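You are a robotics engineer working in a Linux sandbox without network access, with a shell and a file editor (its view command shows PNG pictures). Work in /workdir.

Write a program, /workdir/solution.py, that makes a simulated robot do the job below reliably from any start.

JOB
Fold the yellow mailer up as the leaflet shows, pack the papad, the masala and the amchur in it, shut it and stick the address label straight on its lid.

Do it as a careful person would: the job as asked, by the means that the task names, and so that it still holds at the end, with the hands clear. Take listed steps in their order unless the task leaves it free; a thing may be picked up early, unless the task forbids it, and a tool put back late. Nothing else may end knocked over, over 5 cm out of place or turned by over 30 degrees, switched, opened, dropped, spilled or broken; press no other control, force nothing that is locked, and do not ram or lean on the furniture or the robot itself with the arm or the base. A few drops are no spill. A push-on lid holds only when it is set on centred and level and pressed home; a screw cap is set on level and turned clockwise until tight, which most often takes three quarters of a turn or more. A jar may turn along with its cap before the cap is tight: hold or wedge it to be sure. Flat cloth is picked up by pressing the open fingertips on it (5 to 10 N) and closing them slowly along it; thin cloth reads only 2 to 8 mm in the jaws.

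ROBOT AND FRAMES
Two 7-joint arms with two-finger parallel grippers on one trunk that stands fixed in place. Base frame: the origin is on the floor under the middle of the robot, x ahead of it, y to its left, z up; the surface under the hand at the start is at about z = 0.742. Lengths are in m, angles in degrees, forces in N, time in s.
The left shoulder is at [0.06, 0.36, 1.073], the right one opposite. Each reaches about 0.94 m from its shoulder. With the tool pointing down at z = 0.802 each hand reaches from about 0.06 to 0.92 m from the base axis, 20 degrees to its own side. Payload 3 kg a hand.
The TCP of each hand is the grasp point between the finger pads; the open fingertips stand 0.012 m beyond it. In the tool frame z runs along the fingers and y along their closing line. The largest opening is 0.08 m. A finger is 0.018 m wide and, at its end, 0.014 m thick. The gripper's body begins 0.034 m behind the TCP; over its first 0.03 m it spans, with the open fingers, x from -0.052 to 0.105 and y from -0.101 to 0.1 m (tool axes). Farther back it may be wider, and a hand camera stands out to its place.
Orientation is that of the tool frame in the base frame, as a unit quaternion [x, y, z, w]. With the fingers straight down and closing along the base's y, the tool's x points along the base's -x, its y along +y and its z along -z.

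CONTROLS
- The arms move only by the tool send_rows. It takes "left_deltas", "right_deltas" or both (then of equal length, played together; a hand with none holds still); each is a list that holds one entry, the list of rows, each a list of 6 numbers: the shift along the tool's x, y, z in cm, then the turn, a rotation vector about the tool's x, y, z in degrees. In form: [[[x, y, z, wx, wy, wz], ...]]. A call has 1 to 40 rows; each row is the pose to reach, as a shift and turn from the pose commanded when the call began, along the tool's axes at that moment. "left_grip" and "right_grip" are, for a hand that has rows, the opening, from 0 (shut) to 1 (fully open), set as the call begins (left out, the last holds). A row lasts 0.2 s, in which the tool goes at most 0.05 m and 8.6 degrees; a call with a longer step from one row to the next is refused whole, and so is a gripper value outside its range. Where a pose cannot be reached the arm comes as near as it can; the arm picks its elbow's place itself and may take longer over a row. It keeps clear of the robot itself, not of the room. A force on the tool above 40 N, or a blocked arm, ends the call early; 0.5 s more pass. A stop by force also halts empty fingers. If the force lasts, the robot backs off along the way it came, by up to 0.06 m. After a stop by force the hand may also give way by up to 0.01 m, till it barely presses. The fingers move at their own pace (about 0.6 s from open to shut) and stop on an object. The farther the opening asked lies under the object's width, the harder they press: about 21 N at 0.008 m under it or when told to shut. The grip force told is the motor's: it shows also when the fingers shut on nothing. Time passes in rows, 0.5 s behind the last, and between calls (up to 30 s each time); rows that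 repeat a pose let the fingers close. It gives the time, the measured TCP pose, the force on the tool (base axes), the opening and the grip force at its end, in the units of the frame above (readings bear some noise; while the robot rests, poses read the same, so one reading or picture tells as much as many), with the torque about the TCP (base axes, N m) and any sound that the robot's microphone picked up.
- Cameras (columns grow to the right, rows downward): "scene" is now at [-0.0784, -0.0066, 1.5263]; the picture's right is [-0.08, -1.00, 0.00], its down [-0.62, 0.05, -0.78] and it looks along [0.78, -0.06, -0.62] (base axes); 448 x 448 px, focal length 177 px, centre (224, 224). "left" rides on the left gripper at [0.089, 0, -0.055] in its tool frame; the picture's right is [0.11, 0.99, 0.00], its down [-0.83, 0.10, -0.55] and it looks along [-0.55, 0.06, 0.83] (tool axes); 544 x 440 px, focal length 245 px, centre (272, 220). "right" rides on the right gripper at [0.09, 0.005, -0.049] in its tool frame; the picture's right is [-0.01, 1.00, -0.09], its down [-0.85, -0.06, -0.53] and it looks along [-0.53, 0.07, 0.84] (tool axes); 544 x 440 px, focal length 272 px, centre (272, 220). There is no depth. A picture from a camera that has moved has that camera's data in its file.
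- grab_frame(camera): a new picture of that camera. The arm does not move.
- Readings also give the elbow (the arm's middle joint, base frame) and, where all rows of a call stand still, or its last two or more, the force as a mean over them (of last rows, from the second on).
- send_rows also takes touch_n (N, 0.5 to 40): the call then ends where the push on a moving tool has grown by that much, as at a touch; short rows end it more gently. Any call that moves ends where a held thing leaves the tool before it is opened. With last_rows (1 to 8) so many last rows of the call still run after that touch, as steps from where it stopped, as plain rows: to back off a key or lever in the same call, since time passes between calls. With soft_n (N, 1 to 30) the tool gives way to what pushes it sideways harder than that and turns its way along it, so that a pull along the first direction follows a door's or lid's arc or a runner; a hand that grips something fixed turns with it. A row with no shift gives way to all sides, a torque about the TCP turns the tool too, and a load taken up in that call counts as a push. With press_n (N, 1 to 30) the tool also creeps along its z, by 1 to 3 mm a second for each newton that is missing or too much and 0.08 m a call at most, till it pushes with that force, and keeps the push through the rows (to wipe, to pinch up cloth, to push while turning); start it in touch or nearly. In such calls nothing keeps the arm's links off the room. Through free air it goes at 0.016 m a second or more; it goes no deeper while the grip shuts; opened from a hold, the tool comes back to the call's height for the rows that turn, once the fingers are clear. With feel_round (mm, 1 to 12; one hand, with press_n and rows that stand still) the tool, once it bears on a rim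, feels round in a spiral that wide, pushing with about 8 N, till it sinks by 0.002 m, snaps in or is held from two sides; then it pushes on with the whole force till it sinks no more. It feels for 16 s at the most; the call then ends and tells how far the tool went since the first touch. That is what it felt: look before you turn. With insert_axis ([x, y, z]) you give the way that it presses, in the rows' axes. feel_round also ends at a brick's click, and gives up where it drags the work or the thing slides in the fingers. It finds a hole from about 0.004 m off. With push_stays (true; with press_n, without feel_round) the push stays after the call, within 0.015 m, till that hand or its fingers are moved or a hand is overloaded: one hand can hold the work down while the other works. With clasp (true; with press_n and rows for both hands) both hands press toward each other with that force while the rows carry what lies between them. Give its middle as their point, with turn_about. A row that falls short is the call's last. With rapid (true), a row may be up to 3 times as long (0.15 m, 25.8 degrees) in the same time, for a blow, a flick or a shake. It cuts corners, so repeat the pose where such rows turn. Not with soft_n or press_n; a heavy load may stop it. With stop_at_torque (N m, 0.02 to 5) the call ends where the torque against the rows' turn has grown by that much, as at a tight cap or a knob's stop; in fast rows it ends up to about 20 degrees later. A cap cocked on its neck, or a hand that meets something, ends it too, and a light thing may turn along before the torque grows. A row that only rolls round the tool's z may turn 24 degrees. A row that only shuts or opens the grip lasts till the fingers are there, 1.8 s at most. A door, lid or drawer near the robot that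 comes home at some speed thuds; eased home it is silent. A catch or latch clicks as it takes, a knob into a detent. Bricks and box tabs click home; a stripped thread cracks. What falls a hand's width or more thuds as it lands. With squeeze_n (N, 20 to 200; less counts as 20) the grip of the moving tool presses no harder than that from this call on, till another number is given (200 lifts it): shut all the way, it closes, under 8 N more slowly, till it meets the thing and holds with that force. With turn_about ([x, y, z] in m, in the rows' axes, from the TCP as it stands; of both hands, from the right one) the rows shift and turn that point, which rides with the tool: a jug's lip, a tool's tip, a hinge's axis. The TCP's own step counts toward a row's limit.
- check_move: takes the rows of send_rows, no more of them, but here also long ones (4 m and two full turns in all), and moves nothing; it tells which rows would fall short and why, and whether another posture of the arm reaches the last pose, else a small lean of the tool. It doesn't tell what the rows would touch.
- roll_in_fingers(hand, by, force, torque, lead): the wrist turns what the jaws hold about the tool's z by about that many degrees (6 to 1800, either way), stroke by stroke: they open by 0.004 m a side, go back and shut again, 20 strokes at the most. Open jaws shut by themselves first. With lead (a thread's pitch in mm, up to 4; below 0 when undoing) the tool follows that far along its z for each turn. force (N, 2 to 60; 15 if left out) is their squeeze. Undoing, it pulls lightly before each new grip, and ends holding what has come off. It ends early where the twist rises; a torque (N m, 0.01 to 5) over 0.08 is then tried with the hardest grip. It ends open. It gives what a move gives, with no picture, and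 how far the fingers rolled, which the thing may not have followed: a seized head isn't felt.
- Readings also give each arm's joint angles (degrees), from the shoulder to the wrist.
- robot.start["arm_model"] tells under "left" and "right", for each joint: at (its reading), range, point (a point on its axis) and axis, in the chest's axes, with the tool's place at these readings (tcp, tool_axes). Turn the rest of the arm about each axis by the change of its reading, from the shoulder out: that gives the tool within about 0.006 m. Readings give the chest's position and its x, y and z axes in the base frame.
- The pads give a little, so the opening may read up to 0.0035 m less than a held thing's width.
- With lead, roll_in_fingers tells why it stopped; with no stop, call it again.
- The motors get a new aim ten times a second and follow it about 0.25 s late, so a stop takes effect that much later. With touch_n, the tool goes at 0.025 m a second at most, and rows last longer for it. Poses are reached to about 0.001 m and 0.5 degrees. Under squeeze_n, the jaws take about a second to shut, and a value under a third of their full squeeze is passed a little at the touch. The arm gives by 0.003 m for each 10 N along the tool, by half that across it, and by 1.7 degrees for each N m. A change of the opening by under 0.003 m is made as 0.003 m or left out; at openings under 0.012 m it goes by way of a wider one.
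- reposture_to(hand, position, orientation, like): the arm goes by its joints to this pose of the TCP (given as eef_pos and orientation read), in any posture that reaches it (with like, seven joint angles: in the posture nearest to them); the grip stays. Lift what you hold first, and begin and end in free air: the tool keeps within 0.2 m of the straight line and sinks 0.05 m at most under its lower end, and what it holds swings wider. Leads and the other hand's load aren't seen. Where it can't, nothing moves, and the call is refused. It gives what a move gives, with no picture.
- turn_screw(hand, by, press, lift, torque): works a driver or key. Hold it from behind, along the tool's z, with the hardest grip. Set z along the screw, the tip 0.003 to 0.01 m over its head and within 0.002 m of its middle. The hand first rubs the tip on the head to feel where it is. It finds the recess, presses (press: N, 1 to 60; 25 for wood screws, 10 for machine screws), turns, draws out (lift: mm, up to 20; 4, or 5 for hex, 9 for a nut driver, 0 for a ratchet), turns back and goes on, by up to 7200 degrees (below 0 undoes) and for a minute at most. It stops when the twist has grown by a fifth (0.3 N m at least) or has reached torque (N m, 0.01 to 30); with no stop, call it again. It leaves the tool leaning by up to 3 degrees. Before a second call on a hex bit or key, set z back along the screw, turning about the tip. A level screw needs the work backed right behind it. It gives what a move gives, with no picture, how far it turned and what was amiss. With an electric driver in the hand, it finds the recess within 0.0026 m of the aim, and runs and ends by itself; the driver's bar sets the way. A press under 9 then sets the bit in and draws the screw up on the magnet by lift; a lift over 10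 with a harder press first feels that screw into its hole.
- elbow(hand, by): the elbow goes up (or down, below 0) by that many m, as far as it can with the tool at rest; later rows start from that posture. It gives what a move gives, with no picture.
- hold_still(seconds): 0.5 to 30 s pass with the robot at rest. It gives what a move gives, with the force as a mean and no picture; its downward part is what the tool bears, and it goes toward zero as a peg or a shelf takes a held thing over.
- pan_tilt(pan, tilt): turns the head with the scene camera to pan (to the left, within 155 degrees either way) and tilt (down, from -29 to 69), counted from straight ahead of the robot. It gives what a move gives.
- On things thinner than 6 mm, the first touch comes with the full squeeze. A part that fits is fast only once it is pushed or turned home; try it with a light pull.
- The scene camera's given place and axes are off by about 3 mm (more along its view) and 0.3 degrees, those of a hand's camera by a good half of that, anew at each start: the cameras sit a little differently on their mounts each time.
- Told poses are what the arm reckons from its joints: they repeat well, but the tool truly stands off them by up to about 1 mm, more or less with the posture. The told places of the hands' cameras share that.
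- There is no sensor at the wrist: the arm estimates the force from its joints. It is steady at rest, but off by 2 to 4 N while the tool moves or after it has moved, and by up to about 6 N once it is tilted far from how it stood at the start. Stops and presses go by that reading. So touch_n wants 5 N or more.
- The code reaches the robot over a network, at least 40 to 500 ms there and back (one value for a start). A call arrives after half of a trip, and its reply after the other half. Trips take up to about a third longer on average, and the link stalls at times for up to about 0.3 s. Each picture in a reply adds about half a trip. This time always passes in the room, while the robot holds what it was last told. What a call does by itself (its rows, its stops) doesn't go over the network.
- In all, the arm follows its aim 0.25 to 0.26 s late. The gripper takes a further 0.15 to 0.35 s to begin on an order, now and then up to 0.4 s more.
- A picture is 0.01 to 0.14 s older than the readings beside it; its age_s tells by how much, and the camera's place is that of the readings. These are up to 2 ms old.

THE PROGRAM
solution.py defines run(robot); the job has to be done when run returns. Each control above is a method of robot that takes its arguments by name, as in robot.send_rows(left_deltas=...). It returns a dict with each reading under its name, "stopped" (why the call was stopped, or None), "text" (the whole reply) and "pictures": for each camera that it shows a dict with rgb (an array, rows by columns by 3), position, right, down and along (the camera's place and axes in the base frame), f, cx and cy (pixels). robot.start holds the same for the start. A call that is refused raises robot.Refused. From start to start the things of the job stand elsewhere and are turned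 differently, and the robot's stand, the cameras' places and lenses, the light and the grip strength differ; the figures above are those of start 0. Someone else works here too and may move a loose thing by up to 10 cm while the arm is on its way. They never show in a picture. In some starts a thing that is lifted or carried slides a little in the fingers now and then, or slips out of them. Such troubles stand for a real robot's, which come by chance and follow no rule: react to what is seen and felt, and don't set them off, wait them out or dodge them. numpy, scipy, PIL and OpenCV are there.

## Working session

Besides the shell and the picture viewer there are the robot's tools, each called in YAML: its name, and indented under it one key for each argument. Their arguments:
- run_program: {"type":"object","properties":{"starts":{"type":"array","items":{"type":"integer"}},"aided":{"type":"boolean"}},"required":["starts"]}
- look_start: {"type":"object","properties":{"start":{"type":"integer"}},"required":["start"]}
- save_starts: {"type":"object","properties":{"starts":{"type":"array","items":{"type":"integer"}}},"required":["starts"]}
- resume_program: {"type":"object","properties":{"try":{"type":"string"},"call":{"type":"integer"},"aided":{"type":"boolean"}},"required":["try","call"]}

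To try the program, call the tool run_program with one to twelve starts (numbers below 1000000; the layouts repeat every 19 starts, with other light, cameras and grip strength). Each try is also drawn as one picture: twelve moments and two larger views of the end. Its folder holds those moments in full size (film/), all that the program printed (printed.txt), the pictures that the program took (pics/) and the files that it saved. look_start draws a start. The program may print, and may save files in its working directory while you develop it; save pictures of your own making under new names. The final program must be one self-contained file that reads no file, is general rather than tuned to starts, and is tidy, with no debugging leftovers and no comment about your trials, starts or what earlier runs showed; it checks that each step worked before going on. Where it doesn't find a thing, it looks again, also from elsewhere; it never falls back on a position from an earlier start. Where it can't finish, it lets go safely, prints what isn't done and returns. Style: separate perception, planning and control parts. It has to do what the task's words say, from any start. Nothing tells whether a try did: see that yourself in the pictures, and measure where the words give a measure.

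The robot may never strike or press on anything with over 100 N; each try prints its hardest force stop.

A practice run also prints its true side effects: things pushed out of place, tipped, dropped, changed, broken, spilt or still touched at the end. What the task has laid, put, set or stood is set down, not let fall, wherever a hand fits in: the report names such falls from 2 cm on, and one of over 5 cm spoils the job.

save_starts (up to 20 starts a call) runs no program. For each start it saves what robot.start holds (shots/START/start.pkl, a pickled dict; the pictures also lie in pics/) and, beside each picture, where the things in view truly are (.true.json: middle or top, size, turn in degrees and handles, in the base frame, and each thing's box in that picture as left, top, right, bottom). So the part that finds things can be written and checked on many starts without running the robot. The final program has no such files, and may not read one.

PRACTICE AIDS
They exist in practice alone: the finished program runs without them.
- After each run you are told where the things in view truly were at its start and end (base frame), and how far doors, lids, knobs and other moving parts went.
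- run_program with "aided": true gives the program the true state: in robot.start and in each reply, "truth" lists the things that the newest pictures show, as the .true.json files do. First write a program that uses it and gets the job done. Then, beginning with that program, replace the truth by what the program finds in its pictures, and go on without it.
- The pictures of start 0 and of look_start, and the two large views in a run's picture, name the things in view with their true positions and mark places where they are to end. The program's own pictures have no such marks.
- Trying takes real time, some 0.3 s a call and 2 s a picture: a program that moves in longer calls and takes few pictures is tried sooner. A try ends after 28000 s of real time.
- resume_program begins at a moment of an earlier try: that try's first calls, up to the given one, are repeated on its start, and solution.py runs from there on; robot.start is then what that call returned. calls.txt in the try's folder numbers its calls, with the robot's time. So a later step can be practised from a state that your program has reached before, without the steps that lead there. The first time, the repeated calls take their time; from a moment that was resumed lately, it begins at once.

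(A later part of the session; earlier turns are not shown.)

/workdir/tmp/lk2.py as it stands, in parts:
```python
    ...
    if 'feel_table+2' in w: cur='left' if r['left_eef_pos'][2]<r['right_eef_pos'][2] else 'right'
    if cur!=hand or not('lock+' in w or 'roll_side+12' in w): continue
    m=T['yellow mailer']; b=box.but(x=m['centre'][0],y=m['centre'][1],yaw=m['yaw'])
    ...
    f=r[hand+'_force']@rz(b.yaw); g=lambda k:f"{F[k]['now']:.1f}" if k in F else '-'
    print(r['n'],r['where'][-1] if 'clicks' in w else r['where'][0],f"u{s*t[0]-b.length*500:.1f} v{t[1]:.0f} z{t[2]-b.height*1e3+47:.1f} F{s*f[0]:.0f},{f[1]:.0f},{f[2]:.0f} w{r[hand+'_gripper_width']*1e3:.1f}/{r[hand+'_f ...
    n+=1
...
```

run_program:
  starts: [57,58,70,71,72,73]
  aided: true

```text
start 57: the program ran to its end; ended at 902 s after 488 calls; force stops 2, the hardest at 50 N; side effects: none; picture: runs/081_start57/film.png
truly, at the start (base frame, m): yellow mailer middle [0.52, -0.26, 0.744], turned -100.0 degrees; papad middle [0.598, 0.066, 0.751], turned 90.0 degrees; yellow mailer inside top [0.524, -0.261, 0.745], turned -100.0 degrees; masala middle [0.573, 0.168, 0.752], turned -62.0 degrees; amchur middle [0.802, -0.16, 0.753], turned -111.0 degrees; address label middle [0.692, -0.547, 0.818], turned -119.0 degrees; yellow mailer right front ear middle [0.418, -0.358, 0.744], turned to -0.0 degrees (shut 90.0, open 0.0); yellow mailer right wall top middle [0.491, -0.418, 0.744], turned to -0.0 degrees (shut 90.0, open 0.0); yellow mailer right outer wall middle [0.497, -0.384, 0.744], turned to -0.0 degrees (shut 90.0, open 0.0); yellow mailer right inner wall middle [0.485, -0.452, 0.744], turned to -0.0 degrees (shut 90.0, open 0.0); yellow mailer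 front wall middle [0.438, -0.245, 0.744], turned to -0.0 degrees (shut 90.0, open 0.0); yellow mailer right back ear middle [0.58, -0.387, 0.744], turned to 0.0 degrees (shut 90.0, open 0.0); yellow mailer left inner wall middle [0.555, -0.069, 0.744], turned to -0.0 degrees (shut 90.0, open 0.0); yellow mailer left front ear middle [0.46, -0.133, 0.744], turned to -0.0 degrees (shut 90.0, open 0.0); yellow mailer back wall middle [0.603, -0.275, 0.744], turned to -0.0 degrees (shut 90.0, open 0.0); yellow mailer left wall top middle [0.549, -0.102, 0.744], turned to -0.0 degrees (shut 90.0, open 0.0)
truly, at the end (base frame, m): yellow mailer middle [0.599, -0.083, 0.744], turned -67.0 degrees; papad middle [0.697, 0.141, 0.751], turned -151.0 degrees; yellow mailer inside top [0.603, -0.082, 0.745], turned -67.0 degrees; masala middle [0.783, -0.415, 0.752], turned -151.0 degrees; amchur middle [0.854, -0.328, 0.753], turned 164.0 degrees; address label middle [0.692, -0.547, 0.818], turned -119.0 degrees; yellow mailer left lid wing middle [0.605, 0.035, 0.858], turned to 0.2 degrees (shut 90.0, open 0.0); yellow mailer right lid wing middle [0.688, -0.161, 0.858], turned to 0.0 degrees (shut 90.0, open 0.0); yellow mailer tuck flap middle [0.644, -0.065, 0.936], turned to 0.0 degrees (shut 90.0, open 0.0); yellow mailer right inner wall middle [0.647, -0.197, 0.82], turned to 94.6 degrees (shut 90.0, open 0.0); yellow mailer left wall top middle [0.564, 0.001, 0.807], turned to 81.2 degrees (shut 90.0, open 0.0); yellow mailer right wall top middle [0.653, -0.211, 0.793], turned to -18.6 degrees (shut 90.0, open 0.0); yellow mailer lid middle [0.647, -0.063, 0.858], turned to 3.3 degrees (shut 90.0, open 0.0); yellow mailer left outer wall middle [0.562, 0.004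, 0.776], turned to 89.6 degrees (shut 90.0, open 0.0); yellow mailer left inner wall middle [0.565, -0.002, 0.777], turned to 98.0 degrees (shut 90.0, open 0.0); yellow mailer right front ear middle [0.607, -0.181, 0.774], turned to 85.4 degrees (shut 90.0, open 0.0)
truly, parts that move: yellow mailer right front ear turns from 90 (shut) to 0 (open) degrees: -0 at the start, -12.8 to 140.8 on the way, 85.4 at the end; yellow mailer right wall top turns from 90 (shut) to 0 (open) degrees: -0 at the start, -46.1 to 29.4 on the way, -18.6 at the end; yellow mailer right outer wall turns from 90 (shut) to 0 (open) degrees: -0 at the start, -1.4 to 90.4 on the way, 54.5 at the end; yellow mailer right inner wall turns from 90 (shut) to 0 (open) degrees: -0 at the start, -0 to 156.7 on the way, 94.6 at the end; yellow mailer front wall turns from 90 (shut) to 0 (open) degrees: -0 at the start, -0 to 141.1 on the way, 89.2 at the end; yellow mailer right back ear turns from 90 (shut) to 0 (open) degrees: 0 at the start, -6.7 to 135.3 on the way, 86 at the end; yellow mailer left inner wall turns from 90 (shut) to 0 (open) degrees: -0 at the start, -0 to 131.7 on the way, 98 at the end; yellow mailer left front ear turns from 90 (shut) to 0 (open) degrees: -0 at the start, -12.8 to 138.7 on the way, 89.5 at the end

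start 58: the program ran to its end; ended at 949 s after 463 calls; force stops 1, the hardest at 52 N; side effects: none; picture: runs/081_start58/film.png
truly, at the start (base frame, m): yellow mailer middle [0.55, -0.05, 0.743], turned -104.0 degrees; papad middle [0.538, 0.202, 0.75], turned 65.0 degrees; yellow mailer inside top [0.555, -0.051, 0.744], turned -104.0 degrees; masala middle [0.59, 0.313, 0.751], turned -50.0 degrees; amchur middle [0.7, 0.273, 0.751], turned 118.0 degrees; address label middle [0.724, -0.361, 0.817], turned -104.0 degrees; yellow mailer right back ear middle [0.606, -0.176, 0.743], turned to 0.0 degrees (shut 90.0, open 0.0); yellow mailer right lid wing middle [0.692, -0.189, 0.743], turned to 0.0 degrees (shut 90.0, open 0.0); yellow mailer right outer wall middle [0.521, -0.166, 0.743], turned to -0.0 degrees (shut 90.0, open 0.0); yellow mailer back wall middle [0.634, -0.071, 0.743], turned to -0.0 degrees (shut 90.0, open 0.0); yellow mailer right wall top middle [0.512, -0.2, 0.743], turned to -0.0 degrees (shut 90.0, open 0.0); yellow mailer right inner wall middle [0.504, -0.233, 0.743], turned to -0.0 degrees (shut 90.0, open 0.0); yellow mailer lid middle [0.716, -0.092, 0.743], turned to -0.0 degrees (shut 90.0, open 0.0); yellow mailer right front ear middle [0.442, -0.135, 0.743], turned to -0.0 degrees (shut 90.0, open 0.0); yellow mailer tuck flap middle [0.794, -0.112, 0.743], turned to -0.0 degrees (shut 90.0, open 0.0); yellow mailer front wall middle [0.467, -0.029, 0.743], turned to 0.0 degrees (shut 90.0, open 0.0)
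truly, at the end (base frame, m): yellow mailer middle [0.548, 0.064, 0.743], turned -74.0 degrees; papad middle [0.675, 0.371, 0.75], turned -132.0 degrees; yellow mailer inside top [0.552, 0.065, 0.744], turned -74.0 degrees; masala middle [0.539, 0.347, 0.751], turned 48.0 degrees; amchur middle [0.7, 0.273, 0.751], turned 118.0 degrees; address label middle [0.724, -0.361, 0.817], turned -104.0 degrees; yellow mailer left lid wing middle [0.571, 0.175, 0.859], turned to -0.8 degrees (shut 90.0, open 0.0); yellow mailer right lid wing middle [0.627, -0.017, 0.859], turned to 0.0 degrees (shut 90.0, open 0.0); yellow mailer tuck flap middle [0.595, 0.078, 0.94], turned to -0.0 degrees (shut 90.0, open 0.0); yellow mailer right inner wall middle [0.579, -0.04, 0.813], turned to 92.1 degrees (shut 90.0, open 0.0); yellow mailer right wall top middle [0.585, -0.063, 0.793], turned to 6.1 degrees (shut 90.0, open 0.0); yellow mailer left wall top middle [0.524, 0.145, 0.806], turned to 85.1 degrees (shut 90.0, open 0.0); yellow mailer lid middle [0.599, 0.079, 0.859], turned to 3.9 degrees (shut 90.0, open 0.0); yellow mailer left outer wall middle [0.523, 0.149, 0.775], turned to 89.6 degrees (shut 90.0, open 0.0); yellow mailer right front ear middle [0.543, -0.028, 0.773], turned to 85.7 degrees (shut 90.0, open 0.0); yellow mailer left inner wall middle [0.525, 0.142, 0.776], turned to 94.2 degrees (shut 90.0, open 0.0)
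truly, parts that move: yellow mailer right back ear turns from 90 (shut) to 0 (open) degrees: 0 at the start, -6.4 to 136.6 on the way, 82.9 at the end; yellow mailer right lid wing turns from 90 (shut) to 0 (open) degrees: 0 at the start, 0 to 0 on the way, 0 at the end; yellow mailer right outer wall turns from 90 (shut) to 0 (open) degrees: -0 at the start, -1.3 to 90.3 on the way, 48.3 at the end; yellow mailer back wall turns from 90 (shut) to 0 (open) degrees: -0 at the start, -0 to 88.9 on the way, 88.9 at the end; yellow mailer right wall top turns from 90 (shut) to 0 (open) degrees: -0 at the start, -45.5 to 99.1 on the way, 6.1 at the end; yellow mailer right inner wall turns from 90 (shut) to 0 (open) degrees: -0 at the start, -0 to 152.2 on the way, 92.1 at the end; yellow mailer lid turns from 90 (shut) to 0 (open) degrees: -0 at the start, -0 to 17.4 on the way, 3.9 at the end; yellow mailer right front ear turns from 90 (shut) to 0 (open) degrees: -0 at the start, -12.9 to 139.4 on the way, 85.7 at the end

start 70: the program ran to its end; ended at 713 s after 395 calls; force stops 2, the hardest at 50 N; side effects: none; picture: runs/081_start70/film.png
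truly, at the start (base frame, m): yellow mailer middle [0.721, -0.013, 0.733], turned 64.0 degrees; papad middle [0.802, 0.337, 0.741], turned 59.0 degrees; yellow mailer inside top [0.717, -0.012, 0.735], turned 64.0 degrees; masala middle [0.71, 0.343, 0.742], turned -147.0 degrees; amchur middle [0.718, 0.251, 0.742], turned -22.0 degrees; address label middle [0.636, -0.282, 0.807], turned -111.0 degrees; yellow mailer left back ear middle [0.605, -0.074, 0.733], turned to 0.0 degrees (shut 90.0, open 0.0); yellow mailer left lid wing middle [0.537, -0.03, 0.733], turned to 0.0 degrees (shut 90.0, open 0.0); yellow mailer left inner wall middle [0.646, -0.17, 0.733], turned to 0.0 degrees (shut 90.0, open 0.0); yellow mailer left wall top middle [0.659, -0.143, 0.733], turned to -0.0 degrees (shut 90.0, open 0.0); yellow mailer left outer wall middle [0.672, -0.116, 0.733], turned to -0.0 degrees (shut 90.0, open 0.0); label feeder middle [0.678, -0.298, 0.769], turned -111.0 degrees; yellow mailer back wall middle [0.649, 0.021, 0.733], turned to -0.0 degrees (shut 90.0, open 0.0); yellow mailer lid middle [0.578, 0.055, 0.733], turned to -0.0 degrees (shut 90.0, open 0.0); yellow mailer left front ear middle [0.746, -0.142, 0.733], turned to -0.0 degrees (shut 90.0, open 0.0); yellow mailer tuck flap middle [0.511, 0.087, 0.733], turned to -0.0 degrees (shut 90.0, open 0.0)
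truly, at the end (base frame, m): yellow mailer middle [0.705, 0.106, 0.733], turned -75.0 degrees; papad middle [0.846, 0.329, 0.741], turned -10.0 degrees; yellow mailer inside top [0.709, 0.107, 0.735], turned -75.0 degrees; masala middle [0.838, 0.437, 0.742], turned 171.0 degrees; amchur middle [0.735, 0.455, 0.742], turned -10.0 degrees; address label middle [0.636, -0.282, 0.807], turned -111.0 degrees; yellow mailer left lid wing middle [0.755, 0.217, 0.836], turned to -1.3 degrees (shut 90.0, open 0.0); yellow mailer left inner wall middle [0.678, 0.209, 0.801], turned to 71.7 degrees (shut 90.0, open 0.0); yellow mailer right lid wing middle [0.803, 0.035, 0.836], turned to 0.0 degrees (shut 90.0, open 0.0); yellow mailer tuck flap middle [0.795, 0.13, 0.909], turned to 0.0 degrees (shut 90.0, open 0.0); yellow mailer left wall top middle [0.674, 0.224, 0.779], turned to 8.4 degrees (shut 90.0, open 0.0); yellow mailer right front ear middle [0.695, 0.015, 0.762], turned to 80.8 degrees (shut 90.0, open 0.0); yellow mailer left front ear middle [0.651, 0.18, 0.762], turned to 81.9 degrees (shut 90.0, open 0.0); yellow mailer lid middle [0.779, 0.126, 0.836], turned to 0.1 degrees (shut 90.0, open 0.0); yellow mailer left outer wall middle [0.678, 0.206, 0.754], turned to 50.5 degrees (shut 90.0, open 0.0); yellow mailer left back ear middle [0.718, 0.199, 0.764], turned to 80.5 degrees (shut 90.0, open 0.0)
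truly, parts that move: yellow mailer left back ear turns from 90 (shut) to 0 (open) degrees: 0 at the start, -6.9 to 137.3 on the way, 80.5 at the end; yellow mailer left lid wing turns from 90 (shut) to 0 (open) degrees: 0 at the start, -1.3 to 13.5 on the way, -1.3 at the end; yellow mailer left inner wall turns from 90 (shut) to 0 (open) degrees: 0 at the start, 0 to 130.2 on the way, 71.7 at the end; yellow mailer left wall top turns from 90 (shut) to 0 (open) degrees: -0 at the start, -0.1 to 21.5 on the way, 8.4 at the end; yellow mailer left outer wall turns from 90 (shut) to 0 (open) degrees: -0 at the start, -0 to 90.5 on the way, 50.5 at the end; yellow mailer back wall turns from 90 (shut) to 0 (open) degrees: -0 at the start, -0 to 81.5 on the way, 76.9 at the end; yellow mailer lid turns from 90 (shut) to 0 (open) degrees: -0 at the start, -0 to 12.6 on the way, 0.1 at the end; yellow mailer left front ear turns from 90 (shut) to 0 (open) degrees: -0 at the start, -10.7 to 140 on the way, 81.9 at the end

start 71: the program ran to its end; ended at 566 s after 302 calls; force stops 2, the hardest at 52 N; side effects: none; picture: runs/081_start71/film.png
truly, at the start (base frame, m): yellow mailer middle [0.519, 0.13, 0.75], turned -119.0 degrees; papad middle [0.534, 0.441, 0.757], turned -22.0 degrees; yellow mailer inside top [0.522, 0.128, 0.752], turned -119.0 degrees; masala middle [0.685, 0.382, 0.759], turned 148.0 degrees; amchur middle [0.445, 0.396, 0.758], turned -7.0 degrees; address label middle [0.748, -0.248, 0.824], turned -48.0 degrees; yellow mailer right lid wing middle [0.614, -0.039, 0.75], turned to 0.0 degrees (shut 90.0, open 0.0); yellow mailer lid middle [0.663, 0.05, 0.75], turned to -0.0 degrees (shut 90.0, open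 0.0); yellow mailer right back ear middle [0.536, -0.006, 0.75], turned to 0.0 degrees (shut 90.0, open 0.0); yellow mailer tuck flap middle [0.731, 0.012, 0.75], turned to -0.0 degrees (shut 90.0, open 0.0); yellow mailer back wall middle [0.592, 0.09, 0.75], turned to -0.0 degrees (shut 90.0, open 0.0); yellow mailer left front ear middle [0.501, 0.266, 0.75], turned to -0.0 degrees (shut 90.0, open 0.0); yellow mailer left lid wing middle [0.712, 0.138, 0.75], turned to 0.0 degrees (shut 90.0, open 0.0); yellow mailer right outer wall middle [0.46, 0.025, 0.75], turned to -0.0 degrees (shut 90.0, open 0.0); yellow mailer right wall top middle [0.444, -0.004, 0.75], turned to -0.0 degrees (shut 90.0, open 0.0); yellow mailer left back ear middle [0.644, 0.187, 0.75], turned to 0.0 degrees (shut 90.0, open 0.0)
truly, at the end (base frame, m): yellow mailer middle [0.521, -0.025, 0.75], turned -80.0 degrees; papad middle [0.534, 0.441, 0.757], turned -22.0 degrees; yellow mailer inside top [0.525, -0.024, 0.752], turned -80.0 degrees; masala middle [0.685, 0.382, 0.759], turned 148.0 degrees; amchur middle [0.445, 0.396, 0.758], turned -7.0 degrees; address label middle [0.748, -0.248, 0.824], turned -48.0 degrees; yellow mailer left lid wing middle [0.578, 0.088, 0.86], turned to -1.4 degrees (shut 90.0, open 0.0); yellow mailer right lid wing middle [0.614, -0.111, 0.86], turned to 0.0 degrees (shut 90.0, open 0.0); yellow mailer left inner wall middle [0.5, 0.086, 0.825], turned to 71.3 degrees (shut 90.0, open 0.0); yellow mailer tuck flap middle [0.608, -0.009, 0.937], turned to -0.0 degrees (shut 90.0, open 0.0); yellow mailer left wall top middle [0.497, 0.103, 0.8], turned to 9.6 degrees (shut 90.0, open 0.0); yellow mailer right front ear middle [0.504, -0.12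, 0.782], turned to 82.7 degrees (shut 90.0, open 0.0); yellow mailer left front ear middle [0.471, 0.058, 0.782], turned to 81.6 degrees (shut 90.0, open 0.0); yellow mailer left outer wall middle [0.501, 0.083, 0.774], turned to 50.2 degrees (shut 90.0, open 0.0); yellow mailer lid middle [0.596, -0.011, 0.86], turned to 3.8 degrees (shut 90.0, open 0.0); yellow mailer right back ear middle [0.574, -0.108, 0.784], turned to 80.1 degrees (shut 90.0, open 0.0)
truly, parts that move: yellow mailer right lid wing turns from 90 (shut) to 0 (open) degrees: 0 at the start, 0 to 0 on the way, 0 at the end; yellow mailer lid turns from 90 (shut) to 0 (open) degrees: -0 at the start, -0 to 12.7 on the way, 3.8 at the end; yellow mailer right back ear turns from 90 (shut) to 0 (open) degrees: 0 at the start, -6.7 to 136.7 on the way, 80.1 at the end; yellow mailer tuck flap turns from 90 (shut) to 0 (open) degrees: -0 at the start, -0 to -0 on the way, -0 at the end; yellow mailer back wall turns from 90 (shut) to 0 (open) degrees: -0 at the start, -0 to 81.6 on the way, 76.5 at the end; yellow mailer left front ear turns from 90 (shut) to 0 (open) degrees: -0 at the start, -12.7 to 139.1 on the way, 81.6 at the end; yellow mailer left lid wing turns from 90 (shut) to 0 (open) degrees: 0 at the start, -1.5 to 14 on the way, -1.4 at the end; yellow mailer right outer wall turns from 90 (shut) to 0 (open) degrees: -0 at the start, -1.4 to 0.1 on the way, 0 at the end

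start 72: the program ran to its end; ended at 816 s after 443 calls; force stops 2, the hardest at 52 N; side effects: none; picture: runs/081_start72/film.png
truly, at the start (base frame, m): yellow mailer middle [0.492, -0.24, 0.749], turned 34.0 degrees; papad middle [0.432, 0.181, 0.757], turned 159.0 degrees; yellow mailer inside top [0.489, -0.236, 0.751], turned 34.0 degrees; masala middle [0.62, 0.138, 0.757], turned -125.0 degrees; amchur middle [0.61, 0.037, 0.758], turned -157.0 degrees; address label middle [0.507, -0.499, 0.823], turned -143.0 degrees; yellow mailer left front ear middle [0.443, -0.369, 0.749], turned to -0.0 degrees (shut 90.0, open 0.0); yellow mailer left outer wall middle [0.393, -0.307, 0.749], turned to -0.0 degrees (shut 90.0, open 0.0); yellow mailer left wall top middle [0.369, -0.324, 0.749], turned to -0.0 degrees (shut 90.0, open 0.0); yellow mailer left inner wall middle [0.345, -0.34, 0.749], turned to 0.0 degrees (shut 90.0, open 0.0); yellow mailer front wall middle [0.537, -0.306, 0.749], turned to 0.0 degrees (shut 90.0, open 0.0); yellow mailer left back ear middle [0.354, -0.239, 0.749], turned to 0.0 degrees (shut 90.0, open 0.0); yellow mailer back wall middle [0.446, -0.174, 0.749], turned to -0.0 degrees (shut 90.0, open 0.0); label feeder middle [0.534, -0.535, 0.785], turned -143.0 degrees; yellow mailer tuck flap middle [0.36, -0.047, 0.749], turned to -0.0 degrees (shut 90.0, open 0.0); yellow mailer left lid wing middle [0.319, -0.166, 0.749], turned to 0.0 degrees (shut 90.0, open 0.0)
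truly, at the end (base frame, m): yellow mailer middle [0.49, -0.023, 0.749], turned -76.0 degrees; papad middle [0.739, 0.117, 0.757], turned 123.0 degrees; yellow mailer inside top [0.494, -0.022, 0.751], turned -76.0 degrees; masala middle [0.821, 0.147, 0.757], turned -57.0 degrees; amchur middle [0.775, 0.019, 0.758], turned 122.0 degrees; address label middle [0.507, -0.499, 0.823], turned -143.0 degrees; yellow mailer left lid wing middle [0.521, 0.088, 0.854], turned to -1.4 degrees (shut 90.0, open 0.0); yellow mailer right lid wing middle [0.568, -0.107, 0.854], turned to 0.1 degrees (shut 90.0, open 0.0); yellow mailer tuck flap middle [0.546, -0.009, 0.929], turned to 0.0 degrees (shut 90.0, open 0.0); yellow mailer right inner wall middle [0.515, -0.128, 0.815], turned to 27.2 degrees (shut 90.0, open 0.0); yellow mailer right wall top middle [0.52, -0.145, 0.793], turned to 55.1 degrees (shut 90.0, open 0.0); yellow mailer left wall top middle [0.468, 0.064, 0.802], turned to 88.1 degrees (shut 90.0, open 0.0); yellow mailer lid middle [0.545, -0.009, 0.854], turned to 0.3 degrees (shut 90.0, open 0.0); yellow mailer left outer wall middle [0.468, 0.068, 0.776], turned to 89.4 degrees (shut 90.0, open 0.0); yellow mailer right front ear middle [0.482, -0.118, 0.774], turned to 86.6 degrees (shut 90.0, open 0.0); yellow mailer left inner wall middle [0.469, 0.061, 0.777], turned to 91.1 degrees (shut 90.0, open 0.0)
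truly, parts that move: yellow mailer left front ear turns from 90 (shut) to 0 (open) degrees: -0 at the start, -11.7 to 136.4 on the way, 89.5 at the end; yellow mailer left outer wall turns from 90 (shut) to 0 (open) degrees: -0 at the start, -0 to 90.6 on the way, 89.4 at the end; yellow mailer left wall top turns from 90 (shut) to 0 (open) degrees: -0 at the start, -0.1 to 88.1 on the way, 88.1 at the end; yellow mailer left inner wall turns from 90 (shut) to 0 (open) degrees: 0 at the start, 0 to 130.7 on the way, 91.1 at the end; yellow mailer front wall turns from 90 (shut) to 0 (open) degrees: 0 at the start, 0 to 140.2 on the way, 90.3 at the end; yellow mailer left back ear turns from 90 (shut) to 0 (open) degrees: 0 at the start, -6.9 to 135.7 on the way, 89.4 at the end; yellow mailer back wall turns from 90 (shut) to 0 (open) degrees: -0 at the start, -0 to 88.5 on the way, 88.5 at the end; yellow mailer tuck flap turns from 90 (shut) to 0 (open) degrees: -0 at the start, -0 to -0 on the way, 0 at the end

start 73: the program ran to its end; ended at 863 s after 438 calls; force stops 1, the hardest at 54 N; side effects: none; picture: runs/081_start73/film.png
truly, at the start (base frame, m): yellow mailer middle [0.62, 0.015, 0.743], turned -120.0 degrees; papad middle [0.605, 0.407, 0.75], turned 152.0 degrees; yellow mailer inside top [0.624, 0.012, 0.745], turned -120.0 degrees; masala middle [0.72, 0.282, 0.751], turned 67.0 degrees; amchur middle [0.557, 0.223, 0.752], turned 109.0 degrees; address label middle [0.732, -0.323, 0.817], turned -100.0 degrees; yellow mailer right inner wall middle [0.532, -0.136, 0.743], turned to -0.0 degrees (shut 90.0, open 0.0); yellow mailer right wall top middle [0.548, -0.109, 0.743], turned to -0.0 degrees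 (shut 90.0, open 0.0); yellow mailer right outer wall middle [0.564, -0.081, 0.743], turned to -0.0 degrees (shut 90.0, open 0.0); yellow mailer right back ear middle [0.641, -0.116, 0.743], turned to 0.0 degrees (shut 90.0, open 0.0); yellow mailer right front ear middle [0.496, -0.032, 0.743], turned to -0.0 degrees (shut 90.0, open 0.0); yellow mailer right lid wing middle [0.72, -0.15, 0.743], turned to 0.0 degrees (shut 90.0, open 0.0); yellow mailer back wall middle [0.694, -0.028, 0.743], turned to -0.0 degrees (shut 90.0, open 0.0); yellow mailer front wall middle [0.547, 0.057, 0.743], turned to 0.0 degrees (shut 90.0, open 0.0); yellow mailer left front ear middle [0.6, 0.146, 0.743], turned to -0.0 degrees (shut 90.0, open 0.0); yellow mailer lid middle [0.766, -0.07, 0.743], turned to -0.0 degrees (shut 90.0, open 0.0)
truly, at the end (base frame, m): yellow mailer middle [0.596, 0.101, 0.743], turned -77.0 degrees; papad middle [0.605, 0.407, 0.75], turned 152.0 degrees; yellow mailer inside top [0.6, 0.102, 0.745], turned -77.0 degrees; masala middle [0.72, 0.282, 0.751], turned 67.0 degrees; amchur middle [0.727, 0.393, 0.752], turned -178.0 degrees; address label middle [0.732, -0.323, 0.817], turned -100.0 degrees; yellow mailer left lid wing middle [0.628, 0.203, 0.856], turned to -1.2 degrees (shut 90.0, open 0.0); yellow mailer right lid wing middle [0.668, 0.024, 0.856], turned to 0.0 degrees (shut 90.0, open 0.0); yellow mailer tuck flap middle [0.643, 0.112, 0.935], turned to -0.0 degrees (shut 90.0, open 0.0); yellow mailer right inner wall middle [0.619, -0.002, 0.815], turned to 80.6 degrees (shut 90.0, open 0.0); yellow mailer right wall top middle [0.623, -0.017, 0.79], turned to -3.0 degrees (shut 90.0, open 0.0); yellow mailer left wall top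 middle [0.579, 0.178, 0.801], turned to 87.7 degrees (shut 90.0, open 0.0); yellow mailer lid middle [0.648, 0.113, 0.855], turned to 4.9 degrees (shut 90.0, open 0.0); yellow mailer left outer wall middle [0.578, 0.182, 0.772], turned to 89.5 degrees (shut 90.0, open 0.0); yellow mailer right front ear middle [0.583, 0.016, 0.771], turned to 86.3 degrees (shut 90.0, open 0.0); yellow mailer left inner wall middle [0.58, 0.175, 0.773], turned to 91.6 degrees (shut 90.0, open 0.0)
truly, parts that move: yellow mailer right inner wall turns from 90 (shut) to 0 (open) degrees: -0 at the start, -0 to 135.5 on the way, 80.6 at the end; yellow mailer right wall top turns from 90 (shut) to 0 (open) degrees: -0 at the start, -20.7 to 25 on the way, -3 at the end; yellow mailer right outer wall turns from 90 (shut) to 0 (open) degrees: -0 at the start, -0.9 to 90.4 on the way, 60.4 at the end; yellow mailer right back ear turns from 90 (shut) to 0 (open) degrees: 0 at the start, -5.7 to 137.7 on the way, 86.7 at the end; yellow mailer right front ear turns from 90 (shut) to 0 (open) degrees: -0 at the start, -13.9 to 139.6 on the way, 86.3 at the end; yellow mailer right lid wing turns from 90 (shut) to 0 (open) degrees: 0 at the start, 0 to 0 on the way, 0 at the end; yellow mailer back wall turns from 90 (shut) to 0 (open) degrees: -0 at the start, -0 to 88.9 on the way, 88.9 at the end; yellow mailer front wall turns from 90 (shut) to 0 (open) degrees: 0 at the start, 0 to 141.4 on the way, 89.9 at the end
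```

```bash
cd /workdir && for s in 57 58 70 71 72 73; do echo "--- $s"; sed -n '/== 10/,$p' runs/081_start$s/log.txt | grep "side \[\|INJ\|STOP\|!!\|heard\|watch\|edge" | sed -e "s/the force on the tool passed its limit/F/; s/While trying to roll the//; s/ (the read.*//; s/ lr=..\/90 li=.*\/90//" | grep -v "!!.*stopped" | cut -c1-105; done
```

```text
--- 57
  edge 0.4
  ## INJECT left 0
!!  left wall over: the left wall does not click home
[282] watch -0.2,0.3,0.4 q0.58 lo=50/0 lr=33/0 li=73/0
  ## side [51, 32, 74]
[303] STOP ['push+4', 'lock+13'] in row 5 (right hand): F at 40
[305] STOP ['push+4', 'lock+13'] in row 4 (left hand): the held thing left the tool; the commanded p
[309] STOP ['push+4', 'lock+16'] in row 1 (left hand): the held thing left the tool; the commanded p
[311] STOP ['push+4', 'lock+13'] in row 5 (left hand): the held thing left the tool; the commanded p
[314] STOP ['push+4', 'lock+13'] in row 5 (left hand): the held thing left the tool; the commanded p
[332] ## ['push+4', 'lock+16'] heard click
[340] watch -0.5,0.8,0.0 q0.70
  ## side [90, 90, 90]
  edge 0.7
  ## INJECT right 0
!!  right wall over: the right wall does not click home
[374] watch -0.0,0.6,-0.3 q0.53 rr=12/0 ri=72/0
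  ## side [35, 32, 56]
!!  right wall over: the right wall does not click home
[453] watch -0.5,0.0,-0.3 q0.62 rr=-21/32 ri=87/56
  ## side [37, 18, 49]
[479] STOP ['roll_side+15'] in row 3 (right hand): F at 50
[488] watch -0.7,0.9,-0.1 q0.55 rr=-19/18 ri=95/49
  ## side [44, 32, 50]
--- 58
  edge 1.4
  ## INJECT left 0
!!  left wall over: the left wall does not click home
[270] watch -0.5,0.2,0.0 q0.53 lo=51/0 lr=33/0 li=74/0
  ## side [52, 38, 68]
[300] ## ['push+4', 'lock+16'] heard click
[308] watch -0.4,0.8,-0.4 q0.65 lr=86/90
  ## side [90, 90, 90]
  edge 1.3
  ## INJECT right 0
!!  right wall over: the right wall does not click home
[343] watch -0.5,0.2,0.1 q0.51 lr=86/90 rr=57/0 ri=26/0
  ## side [36, 25, 62]
[359] STOP ['roll_side+15'] in row 23 (right hand): the held thing left the tool; the commanded
[372] STOP ['push+4', 'lock+13'] in row 1 (right hand): the held thing left the tool; the commanded 
[378] STOP ['push+4', 'lock+13'] in row 5 (right hand): the held thing left the tool; the commanded 
[384] STOP ['push+4', 'lock+13'] in row 5 (right hand): the held thing left the tool; the commanded 
[390] STOP ['push+4', 'lock+13'] in row 5 (right hand): the held thing left the tool; the commanded 
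[396] STOP ['push+4', 'lock+13'] in row 5 (right hand): the held thing left the tool; the commanded 
[412] STOP ['push+4', 'lock+13'] in row 4 (right hand): the held thing left the tool; the commanded 
[418] STOP ['push+4', 'lock+13'] in row 5 (right hand): the held thing left the tool; the commanded 
!!  right wall over: the right wall does not click home
[430] watch -1.0,-0.2,0.2 q0.56 rr=-6/25 ri=74/62
  ## side [33, 25, 46]
[454] STOP ['roll_side+15'] in row 3 (right hand): F at 52
[463] watch -0.4,0.9,-0.6 q0.56 rfe=86/82 rr=6/25 ri=92/46
  ## side [47, 38, 62]
--- 70
  edge 1.2
  ## INJECT left 1
!!  left wall over: the left wall does not click home
[331] watch -0.8,0.1,-0.7 q0.55 lo=39/0 lr=7/0 li=66/0
  ## side [39, 18, 55]
[355] STOP ['roll_side+15'] in row 3 (left hand): F at 50 
[364] watch -1.1,0.2,0.2 q0.58 lo=50/39 lr=8/18 li=72/55
  ## side [49, 25, 54]
  edge -0.2
[386] STOP ['roll_side+15'] in row 2 (left hand): F at 48 
[395] watch -0.4,-0.3,0.1 q0.66 lr=8/25 li=72/54
  ## side [49, 25, 55]
--- 71
  edge 0.5
  ## INJECT left 1
!!  left wall over: the left wall does not click home
[238] watch 0.3,0.4,-0.5 q0.59 lo=39/0 lr=8/0 li=65/0
  ## side [37, 25, 50]
[262] STOP ['roll_side+15'] in row 2 (left hand): F at 52 
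[271] watch -0.1,0.3,-0.7 q0.60 lo=50/37 lr=10/25 li=71/50
  ## side [48, 32, 50]
[293] STOP ['roll_side+15'] in row 2 (left hand): F at 48 
[302] watch -0.2,0.2,-0.5 q0.73 lr=10/32 li=71/50
  ## side [48, 25, 56]
--- 72
  edge 1.8
  ## INJECT left 0
!!  left wall over: the left wall does not click home
[315] watch 0.4,0.7,-0.2 q0.59 lo=51/0 lr=34/0 li=74/0
  ## side [53, 32, 74]
[341] ## ['push+4', 'lock+16'] heard click
[349] watch -0.4,1.1,-0.5 q0.73
  ## side [90, 90, 90]
  edge 1.4
  ## INJECT right 0
!!  right wall over: the right wall does not click home
[384] watch -0.4,0.6,-0.0 q0.59 rr=55/0 ri=27/0
  ## side [34, 25, 55]
[408] STOP ['roll_side+15'] in row 2 (right hand): F at 51
[417] watch 0.1,1.1,0.1 q0.63 rfe=86/81 rr=55/25 ri=27/55
  ## side [49, 32, 59]
[434] STOP ['roll_side+15'] in row 5 (right hand): F at 52
[443] watch 0.0,1.2,0.2 q0.76 rr=55/32 ri=27/59
  ## side [49, 32, 58]
--- 73
  edge 1.7
  ## INJECT left 0
!!  left wall over: the left wall does not click home
[253] watch 0.0,0.9,-0.4 q0.56 lo=52/0 lr=33/0 li=73/0
  ## side [53, 32, 73]
[282] ## ['push+4', 'lock+16'] heard click
[290] watch -0.4,0.5,-0.3 q0.74
  ## side [90, 90, 90]
  edge 1.2
  ## INJECT right 0
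!!  right wall over: the right wall does not click home
[325] watch -0.3,0.3,-0.1 q0.57 rr=10/0 ri=75/0
  ## side [35, 32, 56]
[345] STOP ['push+4', 'lock+13'] in row 5 (right hand): the held thing left the tool; the commanded 
[351] STOP ['push+4', 'lock+13'] in row 4 (right hand): the held thing left the tool; the commanded 
[362] STOP ['push+4', 'lock+13'] in row 5 (right hand): the held thing left the tool; the commanded 
[378] STOP ['push+4', 'lock+13'] in row 4 (right hand): the held thing left the tool; the commanded 
[384] STOP ['push+4', 'lock+13'] in row 1 (right hand): the held thing left the tool; the commanded 
!!  right wall over: the right wall does not click home
[406] watch -0.6,1.2,0.2 q0.61 rr=-6/32 ri=67/56
  ## side [34, 18, 44]
[429] STOP ['roll_side+15'] in row 3 (right hand): F at 54
[438] watch 0.4,0.8,0.3 q0.59 rr=-3/18 ri=81/44
  ## side [47, 32, 48]
```

```bash
cd /workdir && sed -i "s/if 'feel_table+2' in w: cur=.*/if 'roll_side+' in w and 'hold_wall+2' in w: cur='left' if r['left_eef_pos'][2]>r['right_eef_pos'][2] else 'right'/; s/'roll_side+12' in w/'roll_side+15' in w or 'roll_side+16' in w/; s/if 'clicks' in w else/if 'push' in w else/" tmp/lk2.py; python3 tmp/lk2.py 081_57 l 60 | tail -n +9 | cut -d' ' -f1,3- | sed 's/ f .* tilt/ T/'; echo; python3 tmp/lk2.py 081_73 r 8 | cut -d' ' -f1,3- | sed 's/ f .* tilt/ T/';  python3 tmp/lk2.py 081_72 r 7 | cut -d' ' -f1,3- | sed 's/ f .* tilt/ T/'
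```

```text
297 u-19.8 v-22 z47.7 F2,1,1 w50.0/0 o 87.6 t 33.1 i 72.9 T 0 
298 u-13.3 v-22 z14.5 F1,1,1 w50.0/0 o 87.5 t 39.2 i 100.4 T 0 
299 u-10.8 v-22 z15.6 F-2,0,1 w28.1/1 o 89.0 t 41.8 i 110.3 T 0 
301 u-3.3 v-23 z14.9 F-5,4,2 w8.6/44 o 90.5 t 55.9 i 123.2 T 0 
302 u-4.6 v-23 z13.6 F-3,1,2 w13.0/2 o 90.4 t 51.6 i 121.8 T 0 
303 u-2.9 v-23 z10.3 F2,0,1 w13.7/4 o 90.4 t 54.8 i 121.2 T 1 
304 u-1.8 v-23 z5.6 F5,-3,22 w13.7/4 o 90.4 t 56.6 i 120.5 T 0 
305 u-1.1 v-23 z5.5 F-1,0,1 w13.7/4 o 90.4 t 57.6 i 120.5 T 0 
306 u-1.1 v-23 z5.7 F0,3,1 w13.7/3 o 90.4 t 58.1 i 120.4 T 0 
307 u-2.4 v-22 z5.0 F10,-4,29 w14.0/6 o 90.4 t 59.8 i 118.0 T 0 
308 u-1.5 v-23 z5.3 F1,2,-0 w13.3/3 o 90.3 t 59.3 i 118.9 T 0 
309 u-1.6 v-24 z5.4 F1,2,0 w13.3/3 o 90.4 t 58.9 i 119.3 T 0 
310 u-3.0 v-23 z5.2 F10,-3,27 w14.4/7 o 90.4 t 62.8 i 114.3 T 0 
311 u-1.4 v-23 z6.0 F-1,2,-0 w13.0/1 o 90.3 t 62.5 i 117.2 T 0 
312 u-1.4 v-23 z6.0 F-0,2,-0 w13.0/0 o 90.3 t 61.8 i 117.8 T 0 
313 u-1.9 v-23 z4.5 F9,-4,29 w14.0/6 o 90.4 t 67.0 i 111.3 T 0 
314 u-1.5 v-23 z5.7 F0,2,1 w13.3/2 o 90.2 t 64.7 i 115.1 T 0 
315 u-1.4 v-23 z5.6 F1,2,1 w13.3/2 o 90.2 t 64.6 i 115.2 T 0 
316 u-1.7 v-24 z4.6 F11,-4,30 w14.0/7 o 90.4 t 68.7 i 110.2 T 0 
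317 u-0.7 v-23 z5.9 F-0,1,1 w13.7/3 o 90.1 t 66.9 i 113.0 T 0 
318 u-1.3 v-23 z4.1 F10,-4,28 w14.4/7 o 90.4 t 71.3 i 108.0 T 0 
319 u-3.0 v-23 z4.0 F-2,1,3 w19.8/1 o 89.6 t 65.2 i 108.1 T 0 
320 u-9.0 v-23 z13.1 F4,1,-1 w19.1/2 o 89.4 t 58.1 i 108.8 T 2 
321 u-4.3 v-24 z12.8 F3,4,1 w9.0/44 o 90.3 t 61.4 i 118.3 T 2 
322 u-4.3 v-22 z13.1 F-1,1,-1 w14.0/0 o 90.0 t 57.6 i 116.5 T 1 
323 u-1.9 v-24 z6.1 F-1,1,0 w13.3/0 o 90.3 t 60.1 i 118.3 T 0 
324 u-2.8 v-24 z4.5 F9,-5,28 w14.8/7 o 90.4 t 69.2 i 107.8 T 0 
325 u-1.6 v-23 z5.7 F1,0,-0 w13.3/1 o 90.0 t 67.4 i 112.5 T 0 
326 u-2.2 v-24 z3.8 F9,-6,28 w14.8/6 o 90.4 t 74.4 i 104.7 T 0 
327 u-1.6 v-23 z5.3 F1,2,1 w13.7/1 o 89.9 t 68.9 i 110.2 T 0 
328 u-2.8 v-24 z4.1 F10,-4,30 w14.4/6 o 90.5 t 69.5 i 109.0 T 0 
329 u-1.3 v-24 z6.0 F0,2,-2 w13.3/1 o 90.0 t 69.1 i 110.8 T 0 
330 u-2.1 v-24 z3.7 F11,-5,28 w14.4/5 o 90.4 t 77.9 i 101.3 T 0 
331 u-1.2 v-22 z6.4 F2,2,-0 w13.7/1 o 89.8 t 72.9 i 107.2 T 1 
332 u-2.6 v-23 z3.4 F8,-4,28 w14.8/7 o 90.4 t 80.3 i 99.0 T 0 click

309 u110.4 v-22 z26.0 F1,-1,2 w45.8/0 o 2.8 t 19.8 i 55.1 T 0 
310 u56.7 v-23 z67.6 F2,1,2 w45.8/0 o 48.4 t 19.0 i 53.3 T 0 
311 u-9.2 v-23 z60.9 F1,0,3 w45.8/0 o 90.4 t 20.3 i 55.3 T 0 
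312 u-13.5 v-22 z55.4 F0,1,4 w46.0/0 o 90.4 t 24.4 i 65.1 T 0 
313 u-15.9 v-23 z38.9 F0,2,4 w46.0/0 o 90.4 t 25.0 i 89.4 T 0 
314 u-13.8 v-22 z17.4 F-1,0,1 w46.0/0 o 86.3 t 22.6 i 116.2 T 0 
315 u-12.2 v-22 z15.1 F-0,0,2 w26.5/1 o 89.7 t 20.1 i 131.5 T 0 
339 u-17.4 v-22 z46.2 F1,-1,1 w45.8/1 o 86.1 t 5.8 i 54.7 T 0 
368 u101.3 v-22 z26.9 F5,2,3 w43.6/0 o 4.3 t 26.4 i 45.9 T 0 
369 u54.2 v-22 z64.7 F4,-1,0 w43.9/0 o 49.2 t 25.7 i 43.9 T 0 
370 u-5.4 v-22 z59.6 F5,1,1 w43.9/0 o 90.5 t 29.6 i 44.8 T 0 
371 u-9.7 v-22 z54.7 F4,1,2 w43.6/0 o 90.5 t 40.5 i 47.7 T 0 
372 u-12.0 v-22 z41.5 F-0,1,4 w43.9/0 o 90.5 t 64.2 i 47.2 T 0 
373 u-11.4 v-23 z22.5 F0,0,2 w43.9/0 o 87.7 t 91.4 i 45.1 T 0 
374 u-12.8 v-22 z16.0 F1,-0,3 w28.4/1 o 88.6 t 98.1 i 51.9 T 0 
```

```bash
cd /workdir && ls && wc -l src/*.py && cat dev/mk.sh && cat dev/lg.sh
```

```text
__pycache__
dev
pics
runs
shots
solution.py
src
src_bak_072
src_bak_080
start0
tmp
   265 src/a_geometry.py
   282 src/b_fit.py
   190 src/c_room.py
   245 src/d_1folds.py
   253 src/d_2layout.py
   163 src/d_3pack.py
   166 src/e_arms.py
   657 src/f_job.py
    15 src/g_run.py
  2236 total
#!/bin/bash
# mk.sh TRUTH FIRST LAST FROM
cd /workdir; (cat src/[a-f]_*.py dev/spy.py; echo "TRUTH,FIRST,LAST,FROM=${1:-0},${2:-0},${3:-99},'$4'"; cat dev/x_job.py $X) > solution.py; python3 -m py_compile solution.py
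#!/bin/bash
# lg.sh RUN START [maxlines]: only the noteworthy log lines
python3 - "$@" <<'P'
import sys,re
L=open(f'/workdir/runs/{sys.argv[1]}_start{sys.argv[2]}/log.txt').read().split('\n'); head=None; o=[]; last=None
for l in L:
    if l.startswith('=='): head=l; 
    big=False; m=re.search(r'\] \w+ (?:moved )?(-?[\d.]+),(-?[\d.]+),(-?[\d.]+)',l)
    if m: big=max(abs(float(x)) for x in m.groups())>float(sys.argv[4] if len(sys.argv)>4 else 6)
    if ('!!' in l or 'STOP' in l and 'survey' not in l or '##' in l or 'FAILED' in l or big or 'END' in l or 'tilt' in l or 'Error' in l or 'File' in l):
        l=re.sub(r"hand out of reach, row \d+ \(row \d+:","REACH",l).replace("'","").replace('the force on the tool','F')[:125]; k=re.sub(r'[-\d.]+','',l)[:45]
        if k==last: continue
        last=k
        if head and head!=l: o.append(head)
        head=None; o.append(l)
print('---',sys.argv[2]); print('\n'.join(o[:int(sys.argv[3]) if len(sys.argv)>3 else 25]))
P
```

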